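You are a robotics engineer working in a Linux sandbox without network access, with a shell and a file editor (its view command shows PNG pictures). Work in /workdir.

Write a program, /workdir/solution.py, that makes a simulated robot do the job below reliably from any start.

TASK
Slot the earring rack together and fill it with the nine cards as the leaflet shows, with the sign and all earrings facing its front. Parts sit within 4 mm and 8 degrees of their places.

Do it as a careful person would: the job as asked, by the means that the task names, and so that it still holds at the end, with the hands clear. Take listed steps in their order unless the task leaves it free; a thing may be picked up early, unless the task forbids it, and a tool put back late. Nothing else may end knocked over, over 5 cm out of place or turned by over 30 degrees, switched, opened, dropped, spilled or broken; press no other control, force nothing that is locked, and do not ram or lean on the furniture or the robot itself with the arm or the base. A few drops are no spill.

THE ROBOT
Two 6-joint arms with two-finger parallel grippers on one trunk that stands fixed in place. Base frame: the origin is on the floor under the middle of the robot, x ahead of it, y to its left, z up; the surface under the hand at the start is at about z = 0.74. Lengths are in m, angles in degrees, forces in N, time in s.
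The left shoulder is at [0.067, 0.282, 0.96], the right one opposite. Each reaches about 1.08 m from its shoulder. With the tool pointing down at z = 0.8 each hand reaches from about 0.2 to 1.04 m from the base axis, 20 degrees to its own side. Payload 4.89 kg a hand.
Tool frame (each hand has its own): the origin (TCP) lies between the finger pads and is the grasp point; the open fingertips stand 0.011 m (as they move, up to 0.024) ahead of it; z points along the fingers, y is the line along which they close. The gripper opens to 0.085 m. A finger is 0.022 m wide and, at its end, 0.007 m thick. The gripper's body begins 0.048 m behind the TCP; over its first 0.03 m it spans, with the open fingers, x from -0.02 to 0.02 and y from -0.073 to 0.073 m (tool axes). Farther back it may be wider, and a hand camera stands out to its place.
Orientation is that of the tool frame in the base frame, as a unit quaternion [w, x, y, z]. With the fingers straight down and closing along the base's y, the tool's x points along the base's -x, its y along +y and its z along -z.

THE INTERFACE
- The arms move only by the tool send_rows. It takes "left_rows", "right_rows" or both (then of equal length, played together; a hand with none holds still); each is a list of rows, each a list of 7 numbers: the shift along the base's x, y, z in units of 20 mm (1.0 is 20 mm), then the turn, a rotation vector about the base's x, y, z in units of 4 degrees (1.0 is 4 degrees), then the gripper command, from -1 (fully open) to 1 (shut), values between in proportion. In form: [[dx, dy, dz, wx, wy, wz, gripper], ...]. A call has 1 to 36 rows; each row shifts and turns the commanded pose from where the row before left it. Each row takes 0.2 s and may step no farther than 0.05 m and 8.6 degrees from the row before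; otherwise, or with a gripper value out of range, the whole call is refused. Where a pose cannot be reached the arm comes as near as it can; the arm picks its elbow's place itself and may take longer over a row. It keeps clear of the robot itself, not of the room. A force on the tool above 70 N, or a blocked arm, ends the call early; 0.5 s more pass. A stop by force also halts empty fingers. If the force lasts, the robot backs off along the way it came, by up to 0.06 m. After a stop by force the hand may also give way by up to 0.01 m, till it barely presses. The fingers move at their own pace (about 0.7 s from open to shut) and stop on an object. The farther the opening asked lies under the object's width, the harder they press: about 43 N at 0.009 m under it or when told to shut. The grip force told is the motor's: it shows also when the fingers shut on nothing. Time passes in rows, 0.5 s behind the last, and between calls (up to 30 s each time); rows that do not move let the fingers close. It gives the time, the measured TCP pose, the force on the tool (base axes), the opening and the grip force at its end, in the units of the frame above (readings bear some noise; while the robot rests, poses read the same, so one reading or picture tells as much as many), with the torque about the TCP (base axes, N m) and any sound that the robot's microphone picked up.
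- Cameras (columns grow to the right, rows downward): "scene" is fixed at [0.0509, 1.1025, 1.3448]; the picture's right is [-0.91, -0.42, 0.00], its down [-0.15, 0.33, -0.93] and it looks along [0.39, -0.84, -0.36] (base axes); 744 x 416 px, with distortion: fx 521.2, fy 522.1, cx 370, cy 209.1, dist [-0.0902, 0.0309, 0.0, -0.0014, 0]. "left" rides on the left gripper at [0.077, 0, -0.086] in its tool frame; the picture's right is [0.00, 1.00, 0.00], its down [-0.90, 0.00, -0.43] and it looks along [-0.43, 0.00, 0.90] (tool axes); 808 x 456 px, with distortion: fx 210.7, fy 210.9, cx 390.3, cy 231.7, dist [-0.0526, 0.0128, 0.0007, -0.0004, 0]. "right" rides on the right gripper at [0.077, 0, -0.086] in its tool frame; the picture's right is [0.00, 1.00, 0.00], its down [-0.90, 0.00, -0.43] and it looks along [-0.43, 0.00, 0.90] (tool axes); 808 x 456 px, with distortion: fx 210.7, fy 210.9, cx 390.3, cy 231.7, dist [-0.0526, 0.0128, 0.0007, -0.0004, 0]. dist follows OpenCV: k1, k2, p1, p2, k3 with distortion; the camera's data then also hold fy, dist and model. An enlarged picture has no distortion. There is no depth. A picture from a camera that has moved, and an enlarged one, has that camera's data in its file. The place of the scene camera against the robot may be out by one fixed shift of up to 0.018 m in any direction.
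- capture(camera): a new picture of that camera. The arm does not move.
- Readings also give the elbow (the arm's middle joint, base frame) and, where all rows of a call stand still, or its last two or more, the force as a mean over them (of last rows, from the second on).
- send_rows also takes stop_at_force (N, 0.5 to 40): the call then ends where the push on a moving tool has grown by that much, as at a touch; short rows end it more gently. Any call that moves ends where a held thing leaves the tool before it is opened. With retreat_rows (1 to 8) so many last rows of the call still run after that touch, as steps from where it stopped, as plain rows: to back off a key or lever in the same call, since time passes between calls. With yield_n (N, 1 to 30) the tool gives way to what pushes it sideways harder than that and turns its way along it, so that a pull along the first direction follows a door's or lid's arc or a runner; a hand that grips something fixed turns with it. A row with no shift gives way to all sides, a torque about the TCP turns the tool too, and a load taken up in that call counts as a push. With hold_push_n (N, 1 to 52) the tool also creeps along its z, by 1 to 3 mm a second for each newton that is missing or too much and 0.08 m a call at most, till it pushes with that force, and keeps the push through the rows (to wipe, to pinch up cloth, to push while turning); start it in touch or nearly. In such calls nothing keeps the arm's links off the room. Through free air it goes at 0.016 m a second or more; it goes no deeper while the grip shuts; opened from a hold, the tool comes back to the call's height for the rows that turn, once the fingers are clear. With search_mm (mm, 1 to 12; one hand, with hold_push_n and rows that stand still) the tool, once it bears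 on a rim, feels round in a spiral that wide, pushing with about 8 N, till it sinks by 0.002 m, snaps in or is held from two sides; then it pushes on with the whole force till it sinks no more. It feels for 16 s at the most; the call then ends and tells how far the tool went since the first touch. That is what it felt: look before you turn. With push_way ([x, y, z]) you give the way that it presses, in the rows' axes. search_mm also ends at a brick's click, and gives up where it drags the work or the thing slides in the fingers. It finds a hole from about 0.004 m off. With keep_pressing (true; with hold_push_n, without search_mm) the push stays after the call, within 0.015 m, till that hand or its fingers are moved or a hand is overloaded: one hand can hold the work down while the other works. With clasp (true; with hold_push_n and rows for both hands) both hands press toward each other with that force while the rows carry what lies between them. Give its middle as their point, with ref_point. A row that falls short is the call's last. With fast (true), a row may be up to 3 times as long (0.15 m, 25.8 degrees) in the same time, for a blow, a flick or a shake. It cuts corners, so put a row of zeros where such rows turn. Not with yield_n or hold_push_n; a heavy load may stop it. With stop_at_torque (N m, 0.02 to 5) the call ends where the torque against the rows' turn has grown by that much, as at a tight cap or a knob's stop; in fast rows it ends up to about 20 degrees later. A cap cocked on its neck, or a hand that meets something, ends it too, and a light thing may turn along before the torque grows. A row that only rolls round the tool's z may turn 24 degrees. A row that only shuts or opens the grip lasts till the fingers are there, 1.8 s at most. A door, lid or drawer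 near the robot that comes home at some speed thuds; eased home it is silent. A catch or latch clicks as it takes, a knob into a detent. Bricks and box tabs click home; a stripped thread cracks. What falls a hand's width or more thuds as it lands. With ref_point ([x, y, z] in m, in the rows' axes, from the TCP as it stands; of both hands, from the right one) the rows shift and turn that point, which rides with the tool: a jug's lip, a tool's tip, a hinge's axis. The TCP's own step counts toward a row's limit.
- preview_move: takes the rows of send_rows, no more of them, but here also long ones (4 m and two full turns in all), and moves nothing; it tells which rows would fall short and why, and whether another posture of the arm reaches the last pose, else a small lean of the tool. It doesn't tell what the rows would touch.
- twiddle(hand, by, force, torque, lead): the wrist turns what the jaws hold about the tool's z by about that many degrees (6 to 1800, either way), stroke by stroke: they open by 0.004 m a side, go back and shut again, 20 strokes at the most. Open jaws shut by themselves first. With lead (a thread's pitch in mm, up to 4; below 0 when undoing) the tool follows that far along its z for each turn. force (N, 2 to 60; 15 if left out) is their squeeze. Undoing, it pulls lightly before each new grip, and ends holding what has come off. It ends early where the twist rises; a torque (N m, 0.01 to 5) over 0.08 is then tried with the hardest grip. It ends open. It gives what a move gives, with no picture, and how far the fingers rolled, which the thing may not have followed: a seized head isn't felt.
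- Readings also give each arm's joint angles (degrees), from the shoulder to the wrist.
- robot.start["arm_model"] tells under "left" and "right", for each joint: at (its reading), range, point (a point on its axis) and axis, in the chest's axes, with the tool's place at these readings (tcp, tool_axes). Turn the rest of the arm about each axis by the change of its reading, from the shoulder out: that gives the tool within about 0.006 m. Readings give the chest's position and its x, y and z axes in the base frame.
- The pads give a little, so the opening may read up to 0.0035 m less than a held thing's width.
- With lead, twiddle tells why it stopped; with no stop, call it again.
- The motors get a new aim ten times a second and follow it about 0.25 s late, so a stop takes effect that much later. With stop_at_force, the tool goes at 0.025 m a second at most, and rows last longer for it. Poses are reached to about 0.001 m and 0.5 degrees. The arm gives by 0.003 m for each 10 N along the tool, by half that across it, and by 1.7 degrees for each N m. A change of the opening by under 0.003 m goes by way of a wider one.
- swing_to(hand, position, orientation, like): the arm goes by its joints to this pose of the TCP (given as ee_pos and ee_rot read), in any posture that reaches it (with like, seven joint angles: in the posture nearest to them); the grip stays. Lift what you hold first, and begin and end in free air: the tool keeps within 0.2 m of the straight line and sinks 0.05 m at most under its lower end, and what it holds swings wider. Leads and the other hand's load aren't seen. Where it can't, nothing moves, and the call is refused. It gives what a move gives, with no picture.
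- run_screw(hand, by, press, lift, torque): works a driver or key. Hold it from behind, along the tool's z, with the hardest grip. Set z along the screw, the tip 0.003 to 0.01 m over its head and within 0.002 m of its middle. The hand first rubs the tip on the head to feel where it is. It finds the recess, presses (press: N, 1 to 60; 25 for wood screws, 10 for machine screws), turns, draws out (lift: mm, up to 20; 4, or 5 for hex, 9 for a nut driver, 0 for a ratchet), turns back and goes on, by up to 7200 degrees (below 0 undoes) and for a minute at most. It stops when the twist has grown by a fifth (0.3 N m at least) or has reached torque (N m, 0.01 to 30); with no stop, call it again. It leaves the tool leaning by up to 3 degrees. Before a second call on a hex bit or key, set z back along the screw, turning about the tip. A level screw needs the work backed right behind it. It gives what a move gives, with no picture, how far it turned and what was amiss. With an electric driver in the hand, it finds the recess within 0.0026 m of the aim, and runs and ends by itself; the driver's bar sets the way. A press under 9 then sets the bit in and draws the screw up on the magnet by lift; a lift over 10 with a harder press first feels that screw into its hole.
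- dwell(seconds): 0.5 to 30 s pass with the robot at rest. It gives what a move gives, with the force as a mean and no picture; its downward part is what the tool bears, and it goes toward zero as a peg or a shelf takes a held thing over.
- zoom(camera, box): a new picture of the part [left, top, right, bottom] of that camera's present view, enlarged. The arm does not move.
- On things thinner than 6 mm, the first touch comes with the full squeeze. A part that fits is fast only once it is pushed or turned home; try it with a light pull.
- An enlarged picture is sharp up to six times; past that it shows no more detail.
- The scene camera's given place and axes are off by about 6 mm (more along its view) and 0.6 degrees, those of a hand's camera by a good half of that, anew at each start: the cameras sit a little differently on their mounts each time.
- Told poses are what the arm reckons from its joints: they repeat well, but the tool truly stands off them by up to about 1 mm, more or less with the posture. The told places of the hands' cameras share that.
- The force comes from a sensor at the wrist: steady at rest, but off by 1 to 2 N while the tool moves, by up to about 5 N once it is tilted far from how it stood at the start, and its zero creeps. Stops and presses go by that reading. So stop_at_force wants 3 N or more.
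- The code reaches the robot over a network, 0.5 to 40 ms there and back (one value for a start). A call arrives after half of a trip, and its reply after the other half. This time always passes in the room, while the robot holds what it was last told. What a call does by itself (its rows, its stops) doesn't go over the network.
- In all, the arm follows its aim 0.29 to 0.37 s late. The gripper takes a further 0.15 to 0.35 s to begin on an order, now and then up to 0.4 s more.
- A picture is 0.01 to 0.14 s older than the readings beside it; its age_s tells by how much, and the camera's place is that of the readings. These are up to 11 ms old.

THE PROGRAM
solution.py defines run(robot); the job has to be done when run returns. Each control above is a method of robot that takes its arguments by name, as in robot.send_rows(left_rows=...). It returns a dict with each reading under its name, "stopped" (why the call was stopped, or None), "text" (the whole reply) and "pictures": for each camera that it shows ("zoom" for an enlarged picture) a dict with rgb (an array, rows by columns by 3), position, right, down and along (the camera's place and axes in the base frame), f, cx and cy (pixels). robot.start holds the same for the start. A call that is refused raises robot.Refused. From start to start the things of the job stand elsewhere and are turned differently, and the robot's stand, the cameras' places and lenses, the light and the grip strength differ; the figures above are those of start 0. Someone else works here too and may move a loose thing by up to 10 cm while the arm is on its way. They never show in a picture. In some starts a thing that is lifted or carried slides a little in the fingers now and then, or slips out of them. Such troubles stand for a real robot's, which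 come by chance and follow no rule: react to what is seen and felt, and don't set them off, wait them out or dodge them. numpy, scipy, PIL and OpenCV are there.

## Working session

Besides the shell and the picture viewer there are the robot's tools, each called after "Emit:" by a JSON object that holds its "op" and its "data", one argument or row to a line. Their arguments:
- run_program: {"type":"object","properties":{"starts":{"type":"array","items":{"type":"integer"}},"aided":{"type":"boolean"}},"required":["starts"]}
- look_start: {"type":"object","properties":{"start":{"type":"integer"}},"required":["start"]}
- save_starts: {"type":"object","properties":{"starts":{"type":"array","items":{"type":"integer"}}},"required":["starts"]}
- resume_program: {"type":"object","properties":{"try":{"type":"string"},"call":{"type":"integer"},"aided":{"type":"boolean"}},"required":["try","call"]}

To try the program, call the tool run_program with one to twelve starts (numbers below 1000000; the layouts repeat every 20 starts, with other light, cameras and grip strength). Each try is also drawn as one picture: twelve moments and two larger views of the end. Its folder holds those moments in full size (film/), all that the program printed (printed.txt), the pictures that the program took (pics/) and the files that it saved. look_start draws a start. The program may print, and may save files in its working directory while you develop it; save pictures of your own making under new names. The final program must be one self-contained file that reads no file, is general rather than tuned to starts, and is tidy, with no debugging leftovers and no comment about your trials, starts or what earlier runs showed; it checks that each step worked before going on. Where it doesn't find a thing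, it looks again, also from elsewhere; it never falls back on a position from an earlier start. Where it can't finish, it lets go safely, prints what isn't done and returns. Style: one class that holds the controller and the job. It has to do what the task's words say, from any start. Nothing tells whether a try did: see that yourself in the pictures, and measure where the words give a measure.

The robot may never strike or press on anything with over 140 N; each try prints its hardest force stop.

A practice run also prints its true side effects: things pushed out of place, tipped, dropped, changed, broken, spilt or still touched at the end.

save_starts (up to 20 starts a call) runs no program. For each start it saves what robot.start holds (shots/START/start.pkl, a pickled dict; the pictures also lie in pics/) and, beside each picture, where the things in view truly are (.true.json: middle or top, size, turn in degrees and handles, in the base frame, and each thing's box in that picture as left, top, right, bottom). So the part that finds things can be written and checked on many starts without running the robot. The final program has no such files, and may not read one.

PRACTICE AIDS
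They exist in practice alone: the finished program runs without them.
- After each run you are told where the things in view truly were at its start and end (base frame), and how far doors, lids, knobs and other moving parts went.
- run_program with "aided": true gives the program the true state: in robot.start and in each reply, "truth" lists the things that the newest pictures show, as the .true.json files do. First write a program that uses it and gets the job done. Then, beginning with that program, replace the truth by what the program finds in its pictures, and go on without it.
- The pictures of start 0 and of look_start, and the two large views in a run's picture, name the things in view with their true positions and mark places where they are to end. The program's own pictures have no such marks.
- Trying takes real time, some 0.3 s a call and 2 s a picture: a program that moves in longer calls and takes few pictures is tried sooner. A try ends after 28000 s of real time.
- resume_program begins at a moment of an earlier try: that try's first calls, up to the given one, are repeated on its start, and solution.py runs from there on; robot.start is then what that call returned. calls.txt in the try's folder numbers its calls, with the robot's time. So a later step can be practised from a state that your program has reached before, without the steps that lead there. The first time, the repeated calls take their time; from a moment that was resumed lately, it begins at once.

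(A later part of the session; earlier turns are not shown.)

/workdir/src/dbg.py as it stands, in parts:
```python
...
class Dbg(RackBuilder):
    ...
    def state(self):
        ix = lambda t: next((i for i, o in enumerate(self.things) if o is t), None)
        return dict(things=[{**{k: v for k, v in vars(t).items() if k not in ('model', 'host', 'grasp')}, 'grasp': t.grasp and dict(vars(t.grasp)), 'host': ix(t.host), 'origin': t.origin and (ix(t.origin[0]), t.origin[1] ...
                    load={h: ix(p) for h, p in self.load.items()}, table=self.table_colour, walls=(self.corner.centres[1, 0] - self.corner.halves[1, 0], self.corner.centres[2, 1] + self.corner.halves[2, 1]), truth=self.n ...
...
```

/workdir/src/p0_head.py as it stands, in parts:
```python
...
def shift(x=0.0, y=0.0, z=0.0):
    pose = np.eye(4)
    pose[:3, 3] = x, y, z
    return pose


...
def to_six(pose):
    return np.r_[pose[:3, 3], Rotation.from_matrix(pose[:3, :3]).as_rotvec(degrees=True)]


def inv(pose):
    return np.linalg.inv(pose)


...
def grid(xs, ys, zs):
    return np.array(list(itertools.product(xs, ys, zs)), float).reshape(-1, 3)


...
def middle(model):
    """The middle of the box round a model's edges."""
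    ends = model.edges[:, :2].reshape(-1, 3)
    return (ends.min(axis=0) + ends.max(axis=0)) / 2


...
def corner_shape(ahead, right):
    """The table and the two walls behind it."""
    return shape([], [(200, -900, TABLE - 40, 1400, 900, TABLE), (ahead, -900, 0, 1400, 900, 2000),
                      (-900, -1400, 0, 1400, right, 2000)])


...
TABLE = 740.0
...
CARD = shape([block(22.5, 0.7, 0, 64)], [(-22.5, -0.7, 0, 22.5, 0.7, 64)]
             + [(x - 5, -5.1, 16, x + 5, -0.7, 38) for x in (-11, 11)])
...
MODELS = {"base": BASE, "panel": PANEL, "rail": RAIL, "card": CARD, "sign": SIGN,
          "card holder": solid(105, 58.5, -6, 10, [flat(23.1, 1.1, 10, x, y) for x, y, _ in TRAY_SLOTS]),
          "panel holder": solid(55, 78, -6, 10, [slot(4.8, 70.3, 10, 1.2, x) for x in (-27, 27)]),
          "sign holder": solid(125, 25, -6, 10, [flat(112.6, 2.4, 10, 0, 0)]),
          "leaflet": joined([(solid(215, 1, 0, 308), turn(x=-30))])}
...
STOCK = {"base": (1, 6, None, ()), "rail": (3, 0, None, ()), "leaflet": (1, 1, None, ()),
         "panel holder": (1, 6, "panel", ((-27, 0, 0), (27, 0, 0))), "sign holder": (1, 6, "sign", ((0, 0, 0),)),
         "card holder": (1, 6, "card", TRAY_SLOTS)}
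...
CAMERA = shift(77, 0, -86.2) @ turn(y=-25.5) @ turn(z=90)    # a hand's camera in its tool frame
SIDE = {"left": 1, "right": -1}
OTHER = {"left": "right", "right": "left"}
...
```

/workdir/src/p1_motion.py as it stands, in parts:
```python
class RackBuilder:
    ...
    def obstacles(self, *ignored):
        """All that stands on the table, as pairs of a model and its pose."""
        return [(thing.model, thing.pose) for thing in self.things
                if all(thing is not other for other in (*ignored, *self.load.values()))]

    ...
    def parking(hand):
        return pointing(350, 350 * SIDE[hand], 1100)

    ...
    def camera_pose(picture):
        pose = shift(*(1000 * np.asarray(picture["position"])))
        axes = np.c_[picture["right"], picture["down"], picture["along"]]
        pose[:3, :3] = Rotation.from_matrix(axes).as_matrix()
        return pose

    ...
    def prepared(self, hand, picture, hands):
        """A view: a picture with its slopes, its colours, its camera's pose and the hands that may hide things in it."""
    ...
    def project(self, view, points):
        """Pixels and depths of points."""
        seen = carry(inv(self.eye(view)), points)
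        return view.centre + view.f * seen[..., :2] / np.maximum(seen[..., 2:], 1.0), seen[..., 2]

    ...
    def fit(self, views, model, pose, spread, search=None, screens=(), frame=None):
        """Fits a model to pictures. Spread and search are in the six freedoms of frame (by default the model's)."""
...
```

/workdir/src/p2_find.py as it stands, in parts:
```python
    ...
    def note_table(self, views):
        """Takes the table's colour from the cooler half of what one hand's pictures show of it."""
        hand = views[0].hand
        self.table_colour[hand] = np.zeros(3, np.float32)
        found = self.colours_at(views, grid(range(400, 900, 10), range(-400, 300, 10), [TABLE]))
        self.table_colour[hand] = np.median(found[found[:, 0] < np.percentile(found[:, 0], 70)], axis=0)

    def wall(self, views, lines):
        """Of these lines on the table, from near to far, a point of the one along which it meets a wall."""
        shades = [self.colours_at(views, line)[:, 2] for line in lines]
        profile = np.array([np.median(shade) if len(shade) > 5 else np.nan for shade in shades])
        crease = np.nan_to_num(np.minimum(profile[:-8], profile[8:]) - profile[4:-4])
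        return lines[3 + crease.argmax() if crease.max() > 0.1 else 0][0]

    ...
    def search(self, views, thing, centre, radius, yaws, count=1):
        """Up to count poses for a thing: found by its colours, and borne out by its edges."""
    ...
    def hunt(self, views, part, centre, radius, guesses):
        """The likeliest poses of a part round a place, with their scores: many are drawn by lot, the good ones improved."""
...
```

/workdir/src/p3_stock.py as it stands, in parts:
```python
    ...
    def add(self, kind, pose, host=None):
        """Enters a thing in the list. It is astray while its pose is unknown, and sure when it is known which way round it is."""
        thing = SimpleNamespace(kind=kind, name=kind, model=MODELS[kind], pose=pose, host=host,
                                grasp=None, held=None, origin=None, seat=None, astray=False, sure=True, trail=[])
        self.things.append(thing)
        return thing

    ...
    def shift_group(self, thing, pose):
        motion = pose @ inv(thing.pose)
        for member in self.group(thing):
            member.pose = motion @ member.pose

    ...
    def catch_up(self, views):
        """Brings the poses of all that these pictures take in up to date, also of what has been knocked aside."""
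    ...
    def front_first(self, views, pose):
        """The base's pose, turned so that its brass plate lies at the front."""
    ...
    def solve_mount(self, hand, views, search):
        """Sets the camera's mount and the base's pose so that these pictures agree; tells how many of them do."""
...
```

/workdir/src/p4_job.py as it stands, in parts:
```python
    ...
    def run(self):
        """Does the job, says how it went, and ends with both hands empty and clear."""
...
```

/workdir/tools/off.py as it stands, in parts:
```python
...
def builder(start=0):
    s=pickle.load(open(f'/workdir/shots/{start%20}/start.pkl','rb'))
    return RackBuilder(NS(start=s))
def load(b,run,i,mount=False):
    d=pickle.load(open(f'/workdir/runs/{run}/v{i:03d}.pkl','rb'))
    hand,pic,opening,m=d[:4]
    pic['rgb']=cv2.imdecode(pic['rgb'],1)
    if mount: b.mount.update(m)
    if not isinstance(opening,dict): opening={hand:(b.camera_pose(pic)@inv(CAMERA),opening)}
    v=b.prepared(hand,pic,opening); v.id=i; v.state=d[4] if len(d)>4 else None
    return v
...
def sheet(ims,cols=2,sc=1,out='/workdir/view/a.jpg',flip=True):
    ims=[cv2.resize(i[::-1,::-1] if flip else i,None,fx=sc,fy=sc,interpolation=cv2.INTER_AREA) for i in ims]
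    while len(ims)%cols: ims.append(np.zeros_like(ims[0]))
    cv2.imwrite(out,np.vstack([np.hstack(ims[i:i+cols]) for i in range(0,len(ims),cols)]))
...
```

```bash
cd /workdir && cat > tools/fin.py <<'E'
# offline access to runs of the final build (no logs)
exec(open('/workdir/tools/off.py').read())
def zooms(run):
    calls=[int(l.split()[0]) for l in open(f'/workdir/runs/{run}/calls.txt') if 'zoom' in l]
    return dict(zip(calls,sorted(glob.glob(f'/workdir/runs/{run}/pics/*_zoom.png'))))
def pic(run,call):
    f=zooms(run)[call]; p=json.load(open(f[:-4]+'.json')); p['rgb']=cv2.imread(f)[:,:,::-1].copy(); return p
def view(b,run,call,hand,opening=17):
    p=pic(run,call); v=b.prepared(hand,p,{hand:(b.camera_pose(p)@inv(CAMERA),opening),OTHER[hand]:(b.parking(OTHER[hand]),40)}); v.id=call; return v
def rebuild(run):
    n=int(run.split('start')[1]); b=builder(n); b.note=lambda *a:print('   ',*a); Z=list(zooms(run))
    views=[view(b,run,c,'left' if k<3 else 'right',85) for k,c in enumerate(Z[:6])]
    for hand in SIDE: b.note_table([v for v in views if v.hand==hand])
    missing={}
    for kind,(count,height,part,places) in STOCK.items():
        missing[kind]=[b.add(kind,shift(z=TABLE+height)) for _ in range(count)]
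        for place in places: b.add(part,shift(z=TABLE+height)@shift(*place),missing[kind][0])
    for kind,things in missing.items():
        poses=b.search(views,things[0],(700,-30),520,range(0,360 if kind in ('panel holder','leaflet') else 180,3),len(things))
        for t,p in zip(things,poses): b.shift_group(t,p)
    ahead = b.wall(views, [grid([x], range(0, 400, 10), [TABLE]) for x in range(930, 1300, 5)])[0]
    right = b.wall(views, [grid(range(350, 720, 10), [y], [TABLE]) for y in range(-545, -850, -5)])[1]
    b.corner=corner_shape(ahead,right); b.base=b.things[0]
    for hand,cs in (('left',Z[6:12]),('right',Z[12:18])):
        vs=[view(b,run,c,hand,85) for c in cs]
        print(hand,[b.solve_mount(hand,vs,s) for s in ((18,18,14,0,0,0),(9,9,9,0,0,0),None)],to_six(b.mount[hand]))
    b.base.pose=b.front_first(vs,b.base.pose); print(to_six(b.base.pose))
    pickle.dump((b.things,b.mount,b.table_colour,b.corner),open(f'/workdir/runs/{run}/state.pkl','wb'))
def reload(run):
    b=builder(int(run.split('start')[1])); b.note=lambda *a:print('   ',*a)
    b.things,b.mount,b.table_colour,b.corner=pickle.load(open(f'/workdir/runs/{run}/state.pkl','rb')); b.base=b.things[0]
    for t in b.things: t.model=MODELS[t.kind]
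    return b
E
cat > /tmp/f1.py <<'E'
exec(open('/workdir/tools/fin.py').read())
ims=[pic('035_start411',c)['rgb'][:,:,::-1] for c in (251,253,257,261)]+[pic('035_start408',c)['rgb'][:,:,::-1] for c in (266,268,271,273)]
sheet(ims,2,0.8)
E
python3 /tmp/f1.py; (python3 -c "exec(open('/workdir/tools/fin.py').read()); rebuild('035_start411')" & python3 -c "exec(open('/workdir/tools/fin.py').read()); rebuild('035_start408')"; wait)
```

```text
left [4, 4, 5] [-1.37  0.28  6.69 -0.26  0.31 -0.52]
right [3, 3, 4] [-0.54  0.46  6.97 -0.34  0.1  -0.03]
[661.17 -70.99 746.21   0.     0.   102.17]
left [6, 6, 6] [ 3.65  3.68 -0.4  -0.19 -0.15 -0.13]
right [6, 6, 6] [ 1.93  3.11  3.1   0.02 -0.05 -0.05]
[567.09 -28.38 746.57   0.     0.    22.64]
```

View /workdir/view/a.jpg

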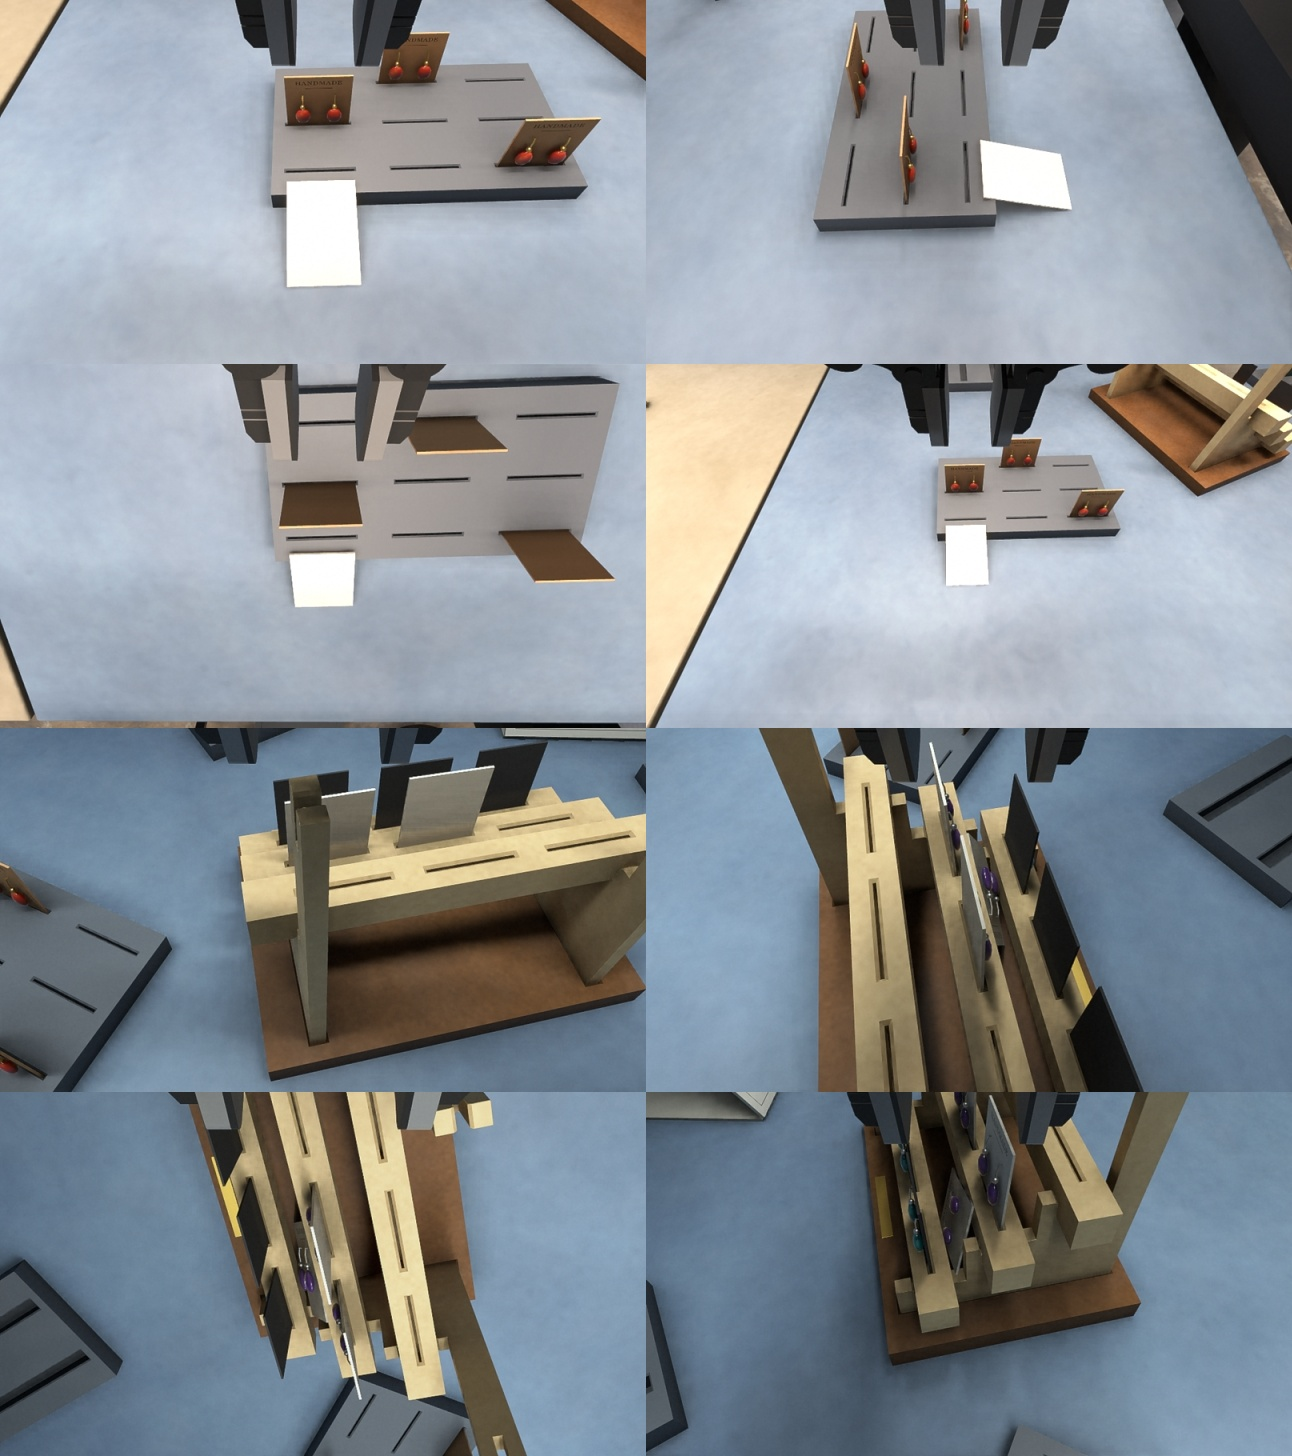

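```bash
cd /workdir && cat > /tmp/f2.py <<'E'
exec(open('/workdir/tools/fin.py').read())
run='035_start411'; b=reload(run)
tray=next(t for t in b.things if t.kind=='card holder')
T=[(385,158),(420,303),(463,232)]
cards=[t for t in b.things if t.kind=='card']
part=min(cards,key=lambda c:np.linalg.norm(c.pose[:2,3]-(379,301))); part.name='white card'
b.things=[t for t in b.things if t.kind!='card' or t is part or min(np.linalg.norm(t.pose[:2,3]-p) for p in T)<20]
part.host=None; part.astray=True
views=[view(b,run,c,'left') for c in (251,253,255,257,259)]
b.catch_up(views)
for v in views:
    u=np.rint(b.project(v,np.array([[344,301,749.]]))[0][0]).astype(int); print(v.rgb[u[1],u[0]],v.colours[u[1],u[0]]-b.table_colour['left'],b.table_colour['left'])
pivot=shift(*middle(CARD))
for pose,score in b.hunt(views,part,np.array([380,300,775.]),75,[part.pose]):
    f=b.fit(views,CARD,pose,(3,3,3,4,4,4),None,b.obstacles(part),pose@pivot); print(round(score,2),round(f.match,2),f.samples,(f.pose@pivot)[:3,3],f.pose[:3,1])
E
python3 /tmp/f2.py
cat > /tmp/f3.py <<'E'
exec(open('/workdir/tools/fin.py').read())
im=pic('035_start411',257)['rgb'][:,:,::-1]; im2=pic('035_start411',244)['rgb'][:,:,::-1]
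sheet([cv2.resize(im[220:330,220:420],(808,456),interpolation=cv2.INTER_CUBIC),im2],2,0.8)
E
python3 /tmp/f3.py
```

```text
[255 255 255] [0.13 0.01 0.53] [-0.13 -0.01  5.04]
[255 255 254] [0.13 0.01 0.53] [-0.13 -0.01  5.04]
[255 255 255] [0.13 0.01 0.53] [-0.13 -0.01  5.04]
[255 255 254] [0.13 0.01 0.53] [-0.13 -0.01  5.04]
[254 254 253] [0.13 0.01 0.53] [-0.13 -0.01  5.04]
0.27 0.53 191 [396.01 306.96 761.35] [-0.    0.07 -1.  ]
0.25 0.52 192 [395.86 306.61 764.04] [-0.12 -0.01  0.99]
0.24 0.47 219 [395.36 306.21 767.81] [ 0.29 -0.   -0.96]Traceback (most recent call last):
  File "/tmp/f3.py", line 3, in <module>
    sheet([cv2.resize(im[220:330,220:420],(808,456),interpolation=cv2.INTER_CUBIC),im2],2,0.8)
    ~~~~~^^^^^^^^^^^^^^^^^^^^^^^^^^^^^^^^^^^^^^^^^^^^^^^^^^^^^^^^^^^^^^^^^^^^^^^^^^^^^^^^^^^^^
  File "<string>", line 42, in sheet
    return _nx.concatenate(arrs, 1, dtype=dtype, casting=casting)
           ~~~~~~~~~~~~~~~^^^^^^^^^^^^^^^^^^^^^^^^^^^^^^^^^^^^^^^
ValueError: all the input array dimensions except for the concatenation axis must match exactly, but along dimension 0, the array at index 0 has size 365 and the array at index 1 has size 364
```

View /workdir/view/a.jpg

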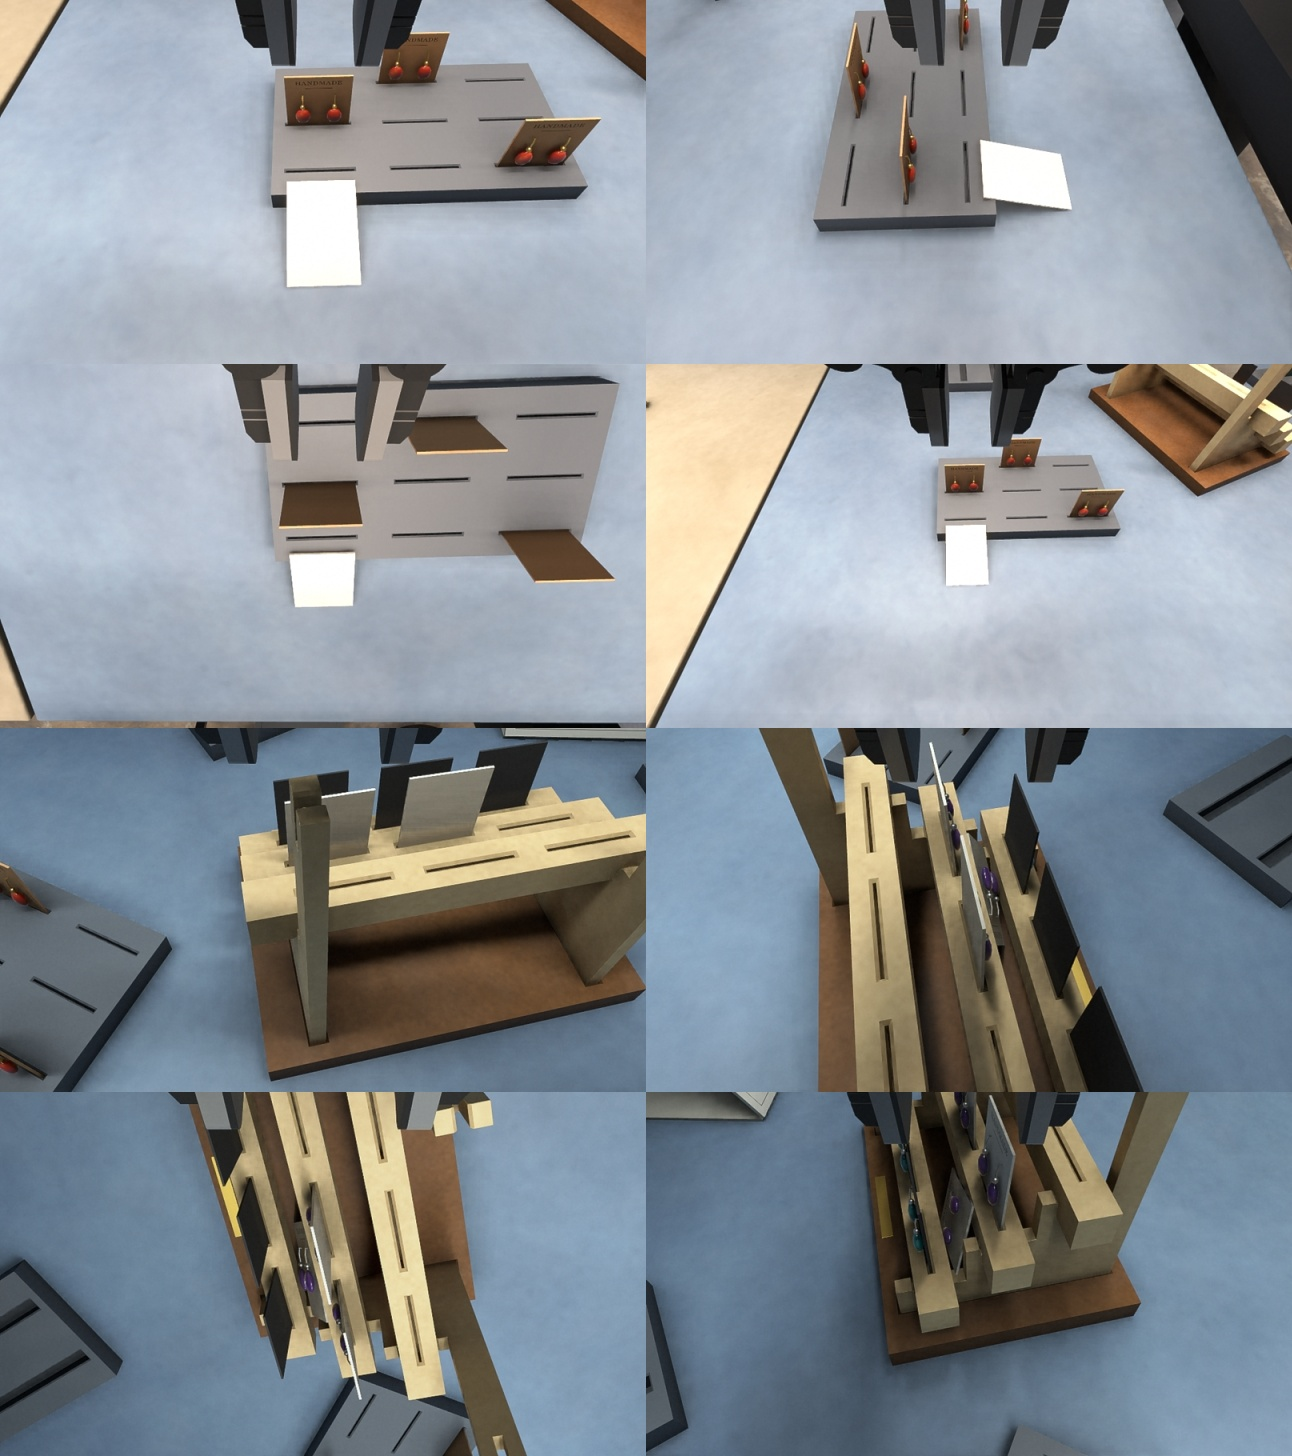

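```bash
cd /workdir && cp -r src src_bak_035 && wc -l src/*.py solution.py && cat src/p0_head.py
```

```text
   120 src/dbg.py
   394 src/p0_head.py
   422 src/p1_motion.py
   192 src/p2_find.py
   262 src/p3_stock.py
   568 src/p4_job.py
  1831 solution.py
  3789 total
"""Slots the earring rack together and fills it with the nine cards, as its leaflet shows.

Lengths are in millimetres and angles in degrees; a pose is a 4 x 4 matrix in the robot's base frame.
Every part has its own frame: x along the rack's width, y towards its back, z up.
"""
import itertools
from types import SimpleNamespace

import cv2
import numpy as np
from scipy.optimize import least_squares
from scipy.spatial.transform import Rotation


def shift(x=0.0, y=0.0, z=0.0):
    pose = np.eye(4)
    pose[:3, 3] = x, y, z
    return pose


def turn(x=0.0, y=0.0, z=0.0):
    """The pose that turns by this rotation vector."""
    pose = np.eye(4)
    pose[:3, :3] = Rotation.from_rotvec([x, y, z], degrees=True).as_matrix()
    return pose


def to_pose(six):
    """The pose for a shift followed by a rotation vector."""
    return shift(*six[:3]) @ turn(*six[3:])


def to_six(pose):
    return np.r_[pose[:3, 3], Rotation.from_matrix(pose[:3, :3]).as_rotvec(degrees=True)]


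def inv(pose):
    return np.linalg.inv(pose)


def carry(pose, points):
    """Points of a pose's own frame, in the frame that the pose is given in."""
    return np.asarray(points, float) @ pose[:3, :3].T + pose[:3, 3]


def unit(vector):
    return vector / np.maximum(np.linalg.norm(vector, axis=-1, keepdims=True), 1e-9)


def heading(pose):
    return np.degrees(np.arctan2(pose[1, 0], pose[0, 0]))


def upright(pose):
    """A pose with nothing left of its turn but its heading."""
    return shift(*pose[:3, 3]) @ turn(z=heading(pose))


def stance(pose):
    """A pose without the slight lean that a part has in its slot."""
    return upright(pose) if pose[2, 2] > np.cos(np.radians(3.5)) else pose


def grid(xs, ys, zs):
    return np.array(list(itertools.product(xs, ys, zs)), float).reshape(-1, 3)


def rectangle(half_x, half_y, z, x=0.0, y=0.0):
    return np.array([[x + i * half_x, y + j * half_y, z] for i, j in ((-1, -1), (1, -1), (1, 1), (-1, 1))])


def rim(half_x, half_y, z):
    """Points some 20 mm apart round a rectangle."""
    xs, ys = (np.linspace(-half, half, int(half / 10) + 2) for half in (half_x, half_y))
    return np.r_[grid(xs, (-half_y, half_y), [z]), grid((-half_x, half_x), ys[1:-1], [z])]


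def loft(first, second, first_cap, second_cap):
    """Edges (both ends and the normals of both faces) of the walls between two polygons."""
    ahead = np.roll(first, -1, axis=0)
    walls = unit(np.cross(ahead - first, second - first))
    edges = []
    for k, wall in enumerate(walls):
        edges.append([first[k], ahead[k], wall, first_cap])
        edges.append([second[k], second[(k + 1) % len(walls)], wall, second_cap])
        if wall @ walls[k - 1] < 0.999:
            edges.append([first[k], second[k], wall, walls[k - 1]])
    return np.array(edges, float)


def block(half_x, half_y, low, high):
    """Edges of an upright box."""
    return loft(rectangle(half_x, half_y, low), rectangle(half_x, half_y, high), (0, 0, -1), (0, 0, 1))


def flat(half_x, half_y, z, x, y):
    """Edges of a rectangle on a face that looks up."""
    ends = rectangle(half_x, half_y, z, x, y)
    return np.array([[a, b, (0, 0, 1), (0, 0, 1)] for a, b in zip(ends, np.roll(ends, -1, axis=0))], float)


def slot(half_x, half_y, top, chamfer, x=0.0, y=0.0):
    """Edges of the chamfered mouth of a slot."""
    mouth = rectangle(half_x + chamfer, half_y + chamfer, top, x, y)
    throat = rectangle(half_x, half_y, top - chamfer, x, y)
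    edges = loft(mouth, throat, (0, 0, 1), (0, 0, 0))
    return edges[np.arange(len(edges)) % 3 != 2]


def shape(edges, boxes):
    """A model: the edges that a picture may show, and boxes (low and high corner) that fill it."""
    low, high = np.array(boxes, float).reshape(-1, 2, 3).transpose(1, 0, 2)
    return SimpleNamespace(edges=np.concatenate([np.zeros((0, 4, 3)), *edges]), centres=(low + high) / 2,
                           halves=np.abs(high - low) / 2, axes=np.tile(np.eye(3), (len(low), 1, 1)))


def solid(half_x, half_y, low, high, slots=()):
    return shape([block(half_x, half_y, low, high), *slots], [(-half_x, -half_y, low, half_x, half_y, high)])


def joined(members):
    """One model from pairs of a model and its pose."""
    columns = [(np.concatenate([carry(pose, model.edges[:, :2]), model.edges[:, 2:] @ pose[:3, :3].T], axis=1),
                carry(pose, model.centres), model.halves, model.axes @ pose[:3, :3].T)
               for model, pose in [(shape([], []), shift()), *members]]
    edges, centres, halves, axes = (np.concatenate(column) for column in zip(*columns))
    return SimpleNamespace(edges=edges, centres=centres, halves=halves, axes=axes)


def gap(first, second):
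    """A lower bound, up to 30 mm, of the distance between two models."""
    offsets = first.centres[:, None] - second.centres
    outside = np.abs(np.einsum("jkl,ijl->ijk", second.axes, offsets)) - second.halves
    i, j = np.nonzero(outside.max(axis=2) - np.linalg.norm(first.halves, axis=1)[:, None] < 30)
    a, b = first.axes[i], second.axes[j]
    ways = unit(np.concatenate([a, b, np.cross(a[:, :, None], b[:, None]).reshape(-1, 9, 3)], axis=1))
    extents = sum(np.einsum("pwk,pk->pw", np.abs(ways @ axes.transpose(0, 2, 1)), halves)
                  for axes, halves in ((a, first.halves[i]), (b, second.halves[j])))
    return (np.abs(np.einsum("pwk,pk->pw", ways, offsets[i, j])) - extents).max(axis=1).min(initial=30)


def corners(model):
    signs = grid((-1, 1), (-1, 1), (-1, 1))
    return (model.centres[:, None] + (signs * model.halves[:, None]) @ model.axes).reshape(-1, 3)


def middle(model):
    """The middle of the box round a model's edges."""
    ends = model.edges[:, :2].reshape(-1, 3)
    return (ends.min(axis=0) + ends.max(axis=0)) / 2


def extent(model):
    """Half the size of the box round a model's edges."""
    return model.edges[:, :2].reshape(-1, 3).max(axis=0) - middle(model)


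def along_edges(model, count):
    """Points spread evenly over a model's edges, and the edges' directions there."""
    ways = model.edges[:, 1] - model.edges[:, 0]
    lengths = np.r_[0, np.cumsum(np.linalg.norm(ways, axis=1))]
    edge, shares = np.divmod(np.interp((np.arange(count) + 0.3) * lengths[-1] / count, lengths, np.arange(len(lengths))), 1)
    return model.edges[edge.astype(int), 0] + shares[:, None] * ways[edge.astype(int)], unit(ways[edge.astype(int)])


def within_boxes(model, count):
    """Points spread over a model's inside."""
    points = (corners(model).reshape(-1, 8, 3) + model.centres[:, None]).reshape(-1, 3) / 2
    areas = np.cumsum(np.repeat(model.halves.prod(axis=1) / model.halves.min(axis=1), 8))
    return points[np.searchsorted(areas, (np.arange(count) + 0.5) * areas[-1] / count)]


def vivid(colours):
    """Whether these colours stand out from all greys, woods and browns."""
    return np.abs(colours[..., 1] - colours[..., 0] / 7) > 0.13


def painted(colours):
    """Whether these colours are too cool or too dark for bare wood."""
    return colours[..., 0] + colours[..., 2] / 4 < 0.24


def fingertip(opening):
    """How far the fingertips stand ahead of the tool's origin."""
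    return 11 + 13 * np.sqrt(max(1 - (opening / OPEN) ** 2, 0))


def hand_shape(opening, with_camera=True):
    """Boxes round a gripper, in its tool frame."""
    half, tip = opening / 2, fingertip(opening)
    boxes = [(-21, -45, -95, 21, 45, -46), (-31, -45, -95, 31, 45, -78), (-55, -17, -185, -29, 17, -79),
             (-43, -50, -190, 43, 50, -86), (-58, -58, -300, 58, 58, -190)]
    boxes += [(30, -20, -139, 104, 20, -80)] * with_camera
    for side in (-1, 1):
        for x, inner, outer, back, front in (
                (11.5, -0.3, half + 9, tip - 15, tip), (12, -0.3, half + 13, tip - 42, tip - 15),
                (20, -3, half + 33, -48, tip - 37), (20, -12, 0.7 * half + 48, -95, tip - 57),
                (20, -12, 0.3 * half + 64, -95, tip - 70)):
            boxes.append((-x, side * max(half + inner, min(half - 0.3, 6)), back, x, side * outer, front))
    return shape([], boxes)


def corner_shape(ahead, right):
    """The table and the two walls behind it."""
    return shape([], [(200, -900, TABLE - 40, 1400, 900, TABLE), (ahead, -900, 0, 1400, 900, 2000),
                      (-900, -1400, 0, 1400, right, 2000)])


def pointing(x, y, z, yaw=0.0, tilt=0.0):
    """A tool that points down, its camera on the side of -x; tilted away from that side, then turned about z."""
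    return shift(x, y, z) @ turn(z=yaw) @ turn(y=180 - tilt)


def on_tiptoe(tool):
    """A tool's pose, shifted so that the lowest part of its shut fingertips lies at the origin."""
    tips = carry(tool, FINGERTIPS)
    return shift(*-tips[tips[:, 2] < tips[:, 2].min() + 0.1].mean(axis=0)) @ tool


def grasps(width, opening, spots, yaws, tilts):
    """Ways to hold an upright part from above: at spots (cost, and where the fingertips go), with tilts (cost, angle)."""
    return [SimpleNamespace(cost=cost + more, pose=pointing(*spot, yaw, tilt) @ shift(z=-24),
                            width=width, opening=opening, shut=0)
            for cost, *spot in spots for yaw in yaws for more, tilt in tilts]


def pinches(model, axis, width, opening, spots, depth, cost=0, shut=0):
    """Ways to hold a part from any side: the fingers close along one of its axes, their tips this deep past a spot."""
    frame = {"x": turn(z=90), "y": shift(), "z": turn(x=90)}[axis]
    poses = [shift(*spot) @ frame @ turn(y=angle) @ turn(z=flip) @ shift(z=depth - fingertip(width))
             for spot in spots for angle in range(0, 360, 15) for flip in (0, 180)]
    return [SimpleNamespace(cost=cost, pose=pose, width=width, opening=opening, shut=shut)
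            for pose in poses if gap(joined([(hand_shape(width + 1), pose)]), model) > 0]


def earring_pinches():
    """Ways to hold a card by both its earrings, with the fingertips, or their corners, just clear of its face."""
    poses = [(lean, shift(0, -0.9, 26) @ turn(x=lean - 90) @ turn(z=flip) @ shift(-11 * np.sign(lean * flip), 0, -fingertip(32)))
             for lean in (0, 32, -32, 45, -45) for flip in (90, -90)]
    return [SimpleNamespace(cost=4 + abs(lean) / 3, pose=pose, width=32, opening=39, shut=26) for lean, pose in poses]


def panel_shape():
    """A stepped side panel, with three notches for the rails and one for the sign."""
    outline, boxes, front = [(-70, 0)], [], -70
    for y, floor in STEPS:
        back = min(y + 20, 50)
        outline += [(front, floor + 6), (y - 12.5, floor + 6), (y - 11.3, floor + 4.8), (y - 11.3, floor),
                    (y + 11.3, floor), (y + 11.3, floor + 4.8), (y + 12.5, floor + 6), (back, floor + 6)]
        boxes += [(front, 0, 70, floor), (front, 0, y - 11.6, floor + 5.6), (y + 11.6, 0, 70, floor + 5.6)]
        front = back
    outline += [(50, 200), (56.5, 200), (57.7, 198.8), (57.7, 178), (62.3, 178), (62.3, 198.8), (63.5, 200),
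                (70, 200), (70, 0)]
    boxes += [(50, 0, 70, 178), (50, 0, 57.4, 199.6), (62.6, 0, 70, 199.6)]
    right, left = (np.array([(x, y, z) for y, z in outline]) for x in (4.5, -4.5))
    return shape([loft(right, left, (1, 0, 0), (-1, 0, 0))], [(-4.5, a, b, 4.5, c, d) for a, b, c, d in boxes])


def notched(half_y, height, depth, slots=()):
    """A bar as wide as the rack, with a notch in its underside for each panel; all long edges are divided alike."""
    outline = [(-112, 0)]
    for x in PANEL_XS:
        outline += [(x - 4.8, 0), (x - 4.8, depth), (x + 4.8, depth), (x + 4.8, 0)]
    outline += [(112, 0), *((x, height) for x in (112, 89.8, 80.2, -80.2, -89.8, -112))]
    front, back = (np.array([(x, y, z) for x, z in outline], float) for y in (-half_y, half_y))
    spans = ((-112, -89.8), (-80.2, 80.2), (89.8, 112))
    boxes = [(-112, -half_y, depth, 112, half_y, height - 1.7 * bool(slots))]
    return shape([loft(back, front, (0, 1, 0), (0, -1, 0)), *slots],
                 boxes + [(a, -half_y, 0, b, half_y, depth) for a, b in spans])


TABLE = 740.0
OPEN = 85.3
PANEL_XS = (-85.0, 85.0)
STEPS = ((-48.0, 30.0), (-8.0, 60.0), (32.0, 90.0))    # middle and floor of a panel's notches
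SLOT_XS = (-64.0, 0.0, 64.0)
TRAY_SLOTS = grid((-72, 0, 72), (-40, 0, 40), [0])

# The origin is the middle of the underside; the base's lies on the level of its slots' floors.
BASE = shape([block(115, 80, -6, 12), flat(30, 4, 12.3, 0, -72)] + [slot(4.8, 70.3, 12, 1.2, x) for x in PANEL_XS],
             [(-115, -80, -6, 115, 80, 10.6)])
PANEL = panel_shape()
RAIL = notched(11, 23, 5, [slot(23.05, 0.9, 23, 1.5, x) for x in SLOT_XS])
CARD = shape([block(22.5, 0.7, 0, 64)], [(-22.5, -0.7, 0, 22.5, 0.7, 64)]
             + [(x - 5, -5.1, 16, x + 5, -0.7, 38) for x in (-11, 11)])
SIGN = notched(2, 46, 6)
MODELS = {"base": BASE, "panel": PANEL, "rail": RAIL, "card": CARD, "sign": SIGN,
          "card holder": solid(105, 58.5, -6, 10, [flat(23.1, 1.1, 10, x, y) for x, y, _ in TRAY_SLOTS]),
          "panel holder": solid(55, 78, -6, 10, [slot(4.8, 70.3, 10, 1.2, x) for x in (-27, 27)]),
          "sign holder": solid(125, 25, -6, 10, [flat(112.6, 2.4, 10, 0, 0)]),
          "leaflet": joined([(solid(215, 1, 0, 308), turn(x=-30))])}
SAG = turn(x=2)    # a card leans forward in its slot under its earrings' weight
CARD_DEPTH = 11.0
HOVER = 32.0    # height over its seat's mouth to which a part is carried

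RELEASE = 10.0    # by how much the fingers open to let a part go
STAND_OFF = 120.0    # how far a hand stays back while the other one travels
SEESAW = 34.0    # the angle at which a face-down card rests on one earring and one edge
RAISED = 40.0    # the angle to which it is then lifted by its other edge
TOLERANCE = (3, 3, 4, 5, 4, 4)    # how far a part may be seen to stand off its seat
SKIMS = (1.8, 19.3)    # heights at which fingertips pass just over the table, and over the base and the holders

# How shut fingers may stand to press an edge at +x down (leaning away from the card), and to push towards +x (with a cost).
FINGERTIPS = grid((-11, 11), (-7, 7), [24])    # the corners of the shut fingers' ends
PRESSERS = [turn(z=swing) @ turn(y=42) @ pointing(0, 0, 0, yaw) for swing in range(-90, 91, 30) for yaw in (0, 90, 180, 270)]
PRESSERS += [turn(y=3) @ pointing(0, 0, 0, yaw) for yaw in (0, 180)]
PUSHERS = [(abs(aside) + abs(back) / 2 + {0: 10, 90: 0}.get(yaw % 180, 30),
            on_tiptoe(turn(x=aside) @ turn(y=back) @ pointing(0, 0, 0, yaw)))
           for yaw in range(0, 360, 45) for aside in (0, 15, -15, 30, -30) for back in (0, 18, 36, -18)
           if yaw % 90 == 0 or not aside + back]

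# For each kind of part: how far it is lifted out and how deep it goes in; the points that pass a colour test (1) or
# fail it (-1), unless they are seen at a mere glance; the ways to hold it for putting it in, and further ways to take
# it up when it has fallen.
SLIGHT_TILTS = [(abs(tilt) / 5, tilt) for tilt in (0, 10, -10, 20, -20)]
KINDS = {
    "panel": SimpleNamespace(
        lift=45, depth=12, marks=(), glance=0,
        grasps=grasps(9, 30, [(0, 0, -6, 33), (3, 0, 34, 63), (4, 0, -46, 18)], [90],
                      [(abs(tilt - 15) / 8, tilt) for tilt in range(5, 60, 10)])
        + grasps(9, 30, [(8, 0, 60, 166)], (90, -90), [(abs(tilt) / 8, tilt) for tilt in range(-30, 31, 15)]),
        pinches=pinches(PANEL, "x", 9, 26, [(0, -52, 16), (0, 0, 16), (0, 52, 16), (0, 55, 75), (0, 60, 120), (0, 60, 170)], 5)
        + pinches(PANEL, "y", 20, 36, [(0, 60, 116), (0, 60, 150)], 3.3)),
    "rail": SimpleNamespace(
        lift=45, depth=6, marks=(), glance=0,
        grasps=grasps(22, 42, [(0, 0, 0, 7), (3, 25, 0, 7), (3, -25, 0, 7)], (0, 180), SLIGHT_TILTS),
        pinches=[grasp for cost, xs in ((0, (-50, 50)), (4, (-95, 0, 95))) for axis, width in (("y", 22), ("z", 23))
                 for grasp in pinches(RAIL, axis, width, 38, grid(xs, [0], [11.5]), 3, cost)]),
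    "card": SimpleNamespace(
        lift=38, depth=CARD_DEPTH, marks=[(1, grid((-12, -10, 10, 12), [-5.3], (22, 25, 28)))], test=vivid, glance=0,
        grasps=grasps(1.4, 17, [(0, 0, 0, 50), (1, 8, 0, 50), (1, -8, 0, 50)], (0, 180), SLIGHT_TILTS),
        pinches=pinches(CARD, "y", 1.4, 13, grid((-14, 0, 14), [0], (7, 57)), 3)
        + earring_pinches(),
        edge_pinches=[grasp for grasp in pinches(CARD, "y", 1.4, 20, grid((-13, 13), [0], (4, 60)), 3)
                      if grasp.pose[0, 2] * grasp.pose[0, 3] < -33.5]),
    "sign": SimpleNamespace(
        lift=48, depth=22, marks=[(vote, grid(range(-96, 97, 8), [-2.2 * vote], (13, 37))) for vote in (1, -1)],
        test=painted, glance=0.2,
        grasps=grasps(4, 24, [(0, -10, 0, 23)], [0], SLIGHT_TILTS) + grasps(4, 24, [(0, 10, 0, 23)], [180], SLIGHT_TILTS),
        pinches=pinches(SIGN, "y", 4, 20, grid((-95, -50, 50, 95), [0], [23]), -5)
        + pinches(SIGN, "z", 46, 58, grid((-45, 45), [0], [23]), 1.7, 2)),
}

# The leaflet's steps: the parts and their places in the base's frame.
LEAFLET_STEPS = [
    ("panel", [shift(x) for x in PANEL_XS]),
    *(("rail", [shift(0, y, floor - 5), shift(0, y, floor - 5) @ turn(z=180)]) for y, floor in STEPS),
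    *((colour + " card", [shift(x, y, floor + 18 - CARD_DEPTH) for x in SLOT_XS])
      for colour, (y, floor) in zip(("black", "white", "brown"), STEPS)),
    ("sign", [shift(0, 60, 172)]),
]

# Colours as ranges of warmth, greenness and brightness (logarithms, against the table's).
TINTS = {"table": ((-0.3, 0.08), (-0.06, 0.06), (-9, 9)), "grey": ((0.08, 0.33), (-0.08, 0.05), (-0.9, 9)),
         "paper": ((0.15, 0.6), (-0.04, 0.15), (-0.6, 9)), "wood": ((0.38, 0.82), (0.03, 0.2), (-1.2, 9)),
         "brown": ((0.82, 1.4), (-0.1, 0.1), (-9, 9)), "green": ((-0.3, 0.5), (0.1, 0.6), (-9, -0.4)),
         "black card": ((0.06, 0.5), (-0.06, 0.15), (-9, -0.15)), "white card": ((0.14, 0.55), (-0.05, 0.055), (-1.3, 9)),
         "brown card": ((0.5, 1.15), (0.01, 0.18), (-1.3, 9)), "any wood": ((0.15, 1.0), (0, 0.25), (-9, 9))}

# Points of each kind of thing that show a colour (weight above 0), or do not.
PROBES = {
    "base": [("brown", 1, rim(106, 71, 12)), ("brown", -1, rim(124, 89, 12))],
    "rail": [("wood", 1, rim(106, 6, 23)), ("wood", -1, rim(122, 22, 23))],
    "panel": [("wood", 0.6, grid([0], range(-60, 61, 20), [25])), ("wood", 0.6, grid([0], [60], (90, 140, 185)))],
    "panel holder": [("wood", -1, rim(55, 88, 25)), ("grey", 0.4, rim(45, 76, 10))],
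    "sign": [("green", 0.7, grid(range(-90, 91, 15), [0], [28])), ("wood", 0.5, grid(range(-105, 106, 15), [0], [46]))],
    "sign holder": [("grey", 0.5, rim(119, 19, 10)), ("table", -0.3, rim(119, 19, 10)),
                    ("table", 0.3, rim(134, 34, 10)), ("grey", -0.5, rim(134, 34, 10))],
    "card": [],
    "card holder": [("grey", 0.7, np.r_[rim(100, 52, 10), grid((-36, 36), range(-40, 41, 20), [10])]),
                    ("table", -0.5, rim(100, 52, 10)), ("table", 0.5, rim(115, 67, 10)), ("grey", -0.5, rim(115, 67, 10))],
    "leaflet": [(tint, weight, carry(turn(x=-30), points)) for tint, weight, points in (
        ("paper", 1, grid(range(-208, 209, 26), [0], (6, 100))), ("paper", 0.3, grid((-208, 208), [0], (200, 300))),
        ("paper", -1, np.r_[grid(range(-200, 201, 40), [0], [-10]), grid((-225, 225), [0], (6, 100, 200))]))],
}

# What there is to find: how many, the height of its origin over the table, and what stands in it.
STOCK = {"base": (1, 6, None, ()), "rail": (3, 0, None, ()), "leaflet": (1, 1, None, ()),
         "panel holder": (1, 6, "panel", ((-27, 0, 0), (27, 0, 0))), "sign holder": (1, 6, "sign", ((0, 0, 0),)),
         "card holder": (1, 6, "card", TRAY_SLOTS)}

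CUBE_TURNS = np.array([turn(*vector) for vector in Rotation.create_group("O").as_rotvec(degrees=True)])
DIRECTIONS = 12    # into how many classes the directions of edges are sorted
CAMERA = shift(77, 0, -86.2) @ turn(y=-25.5) @ turn(z=90)    # a hand's camera in its tool frame
SIDE = {"left": 1, "right": -1}
OTHER = {"left": "right", "right": "left"}
SHOULDER = {hand: np.array([60, 420 * side, 960]) for hand, side in SIDE.items()}
UPPER_ARM, FOREARM = 425.0, 392.0


class Setback(Exception):
    """A step did not work out."""
```

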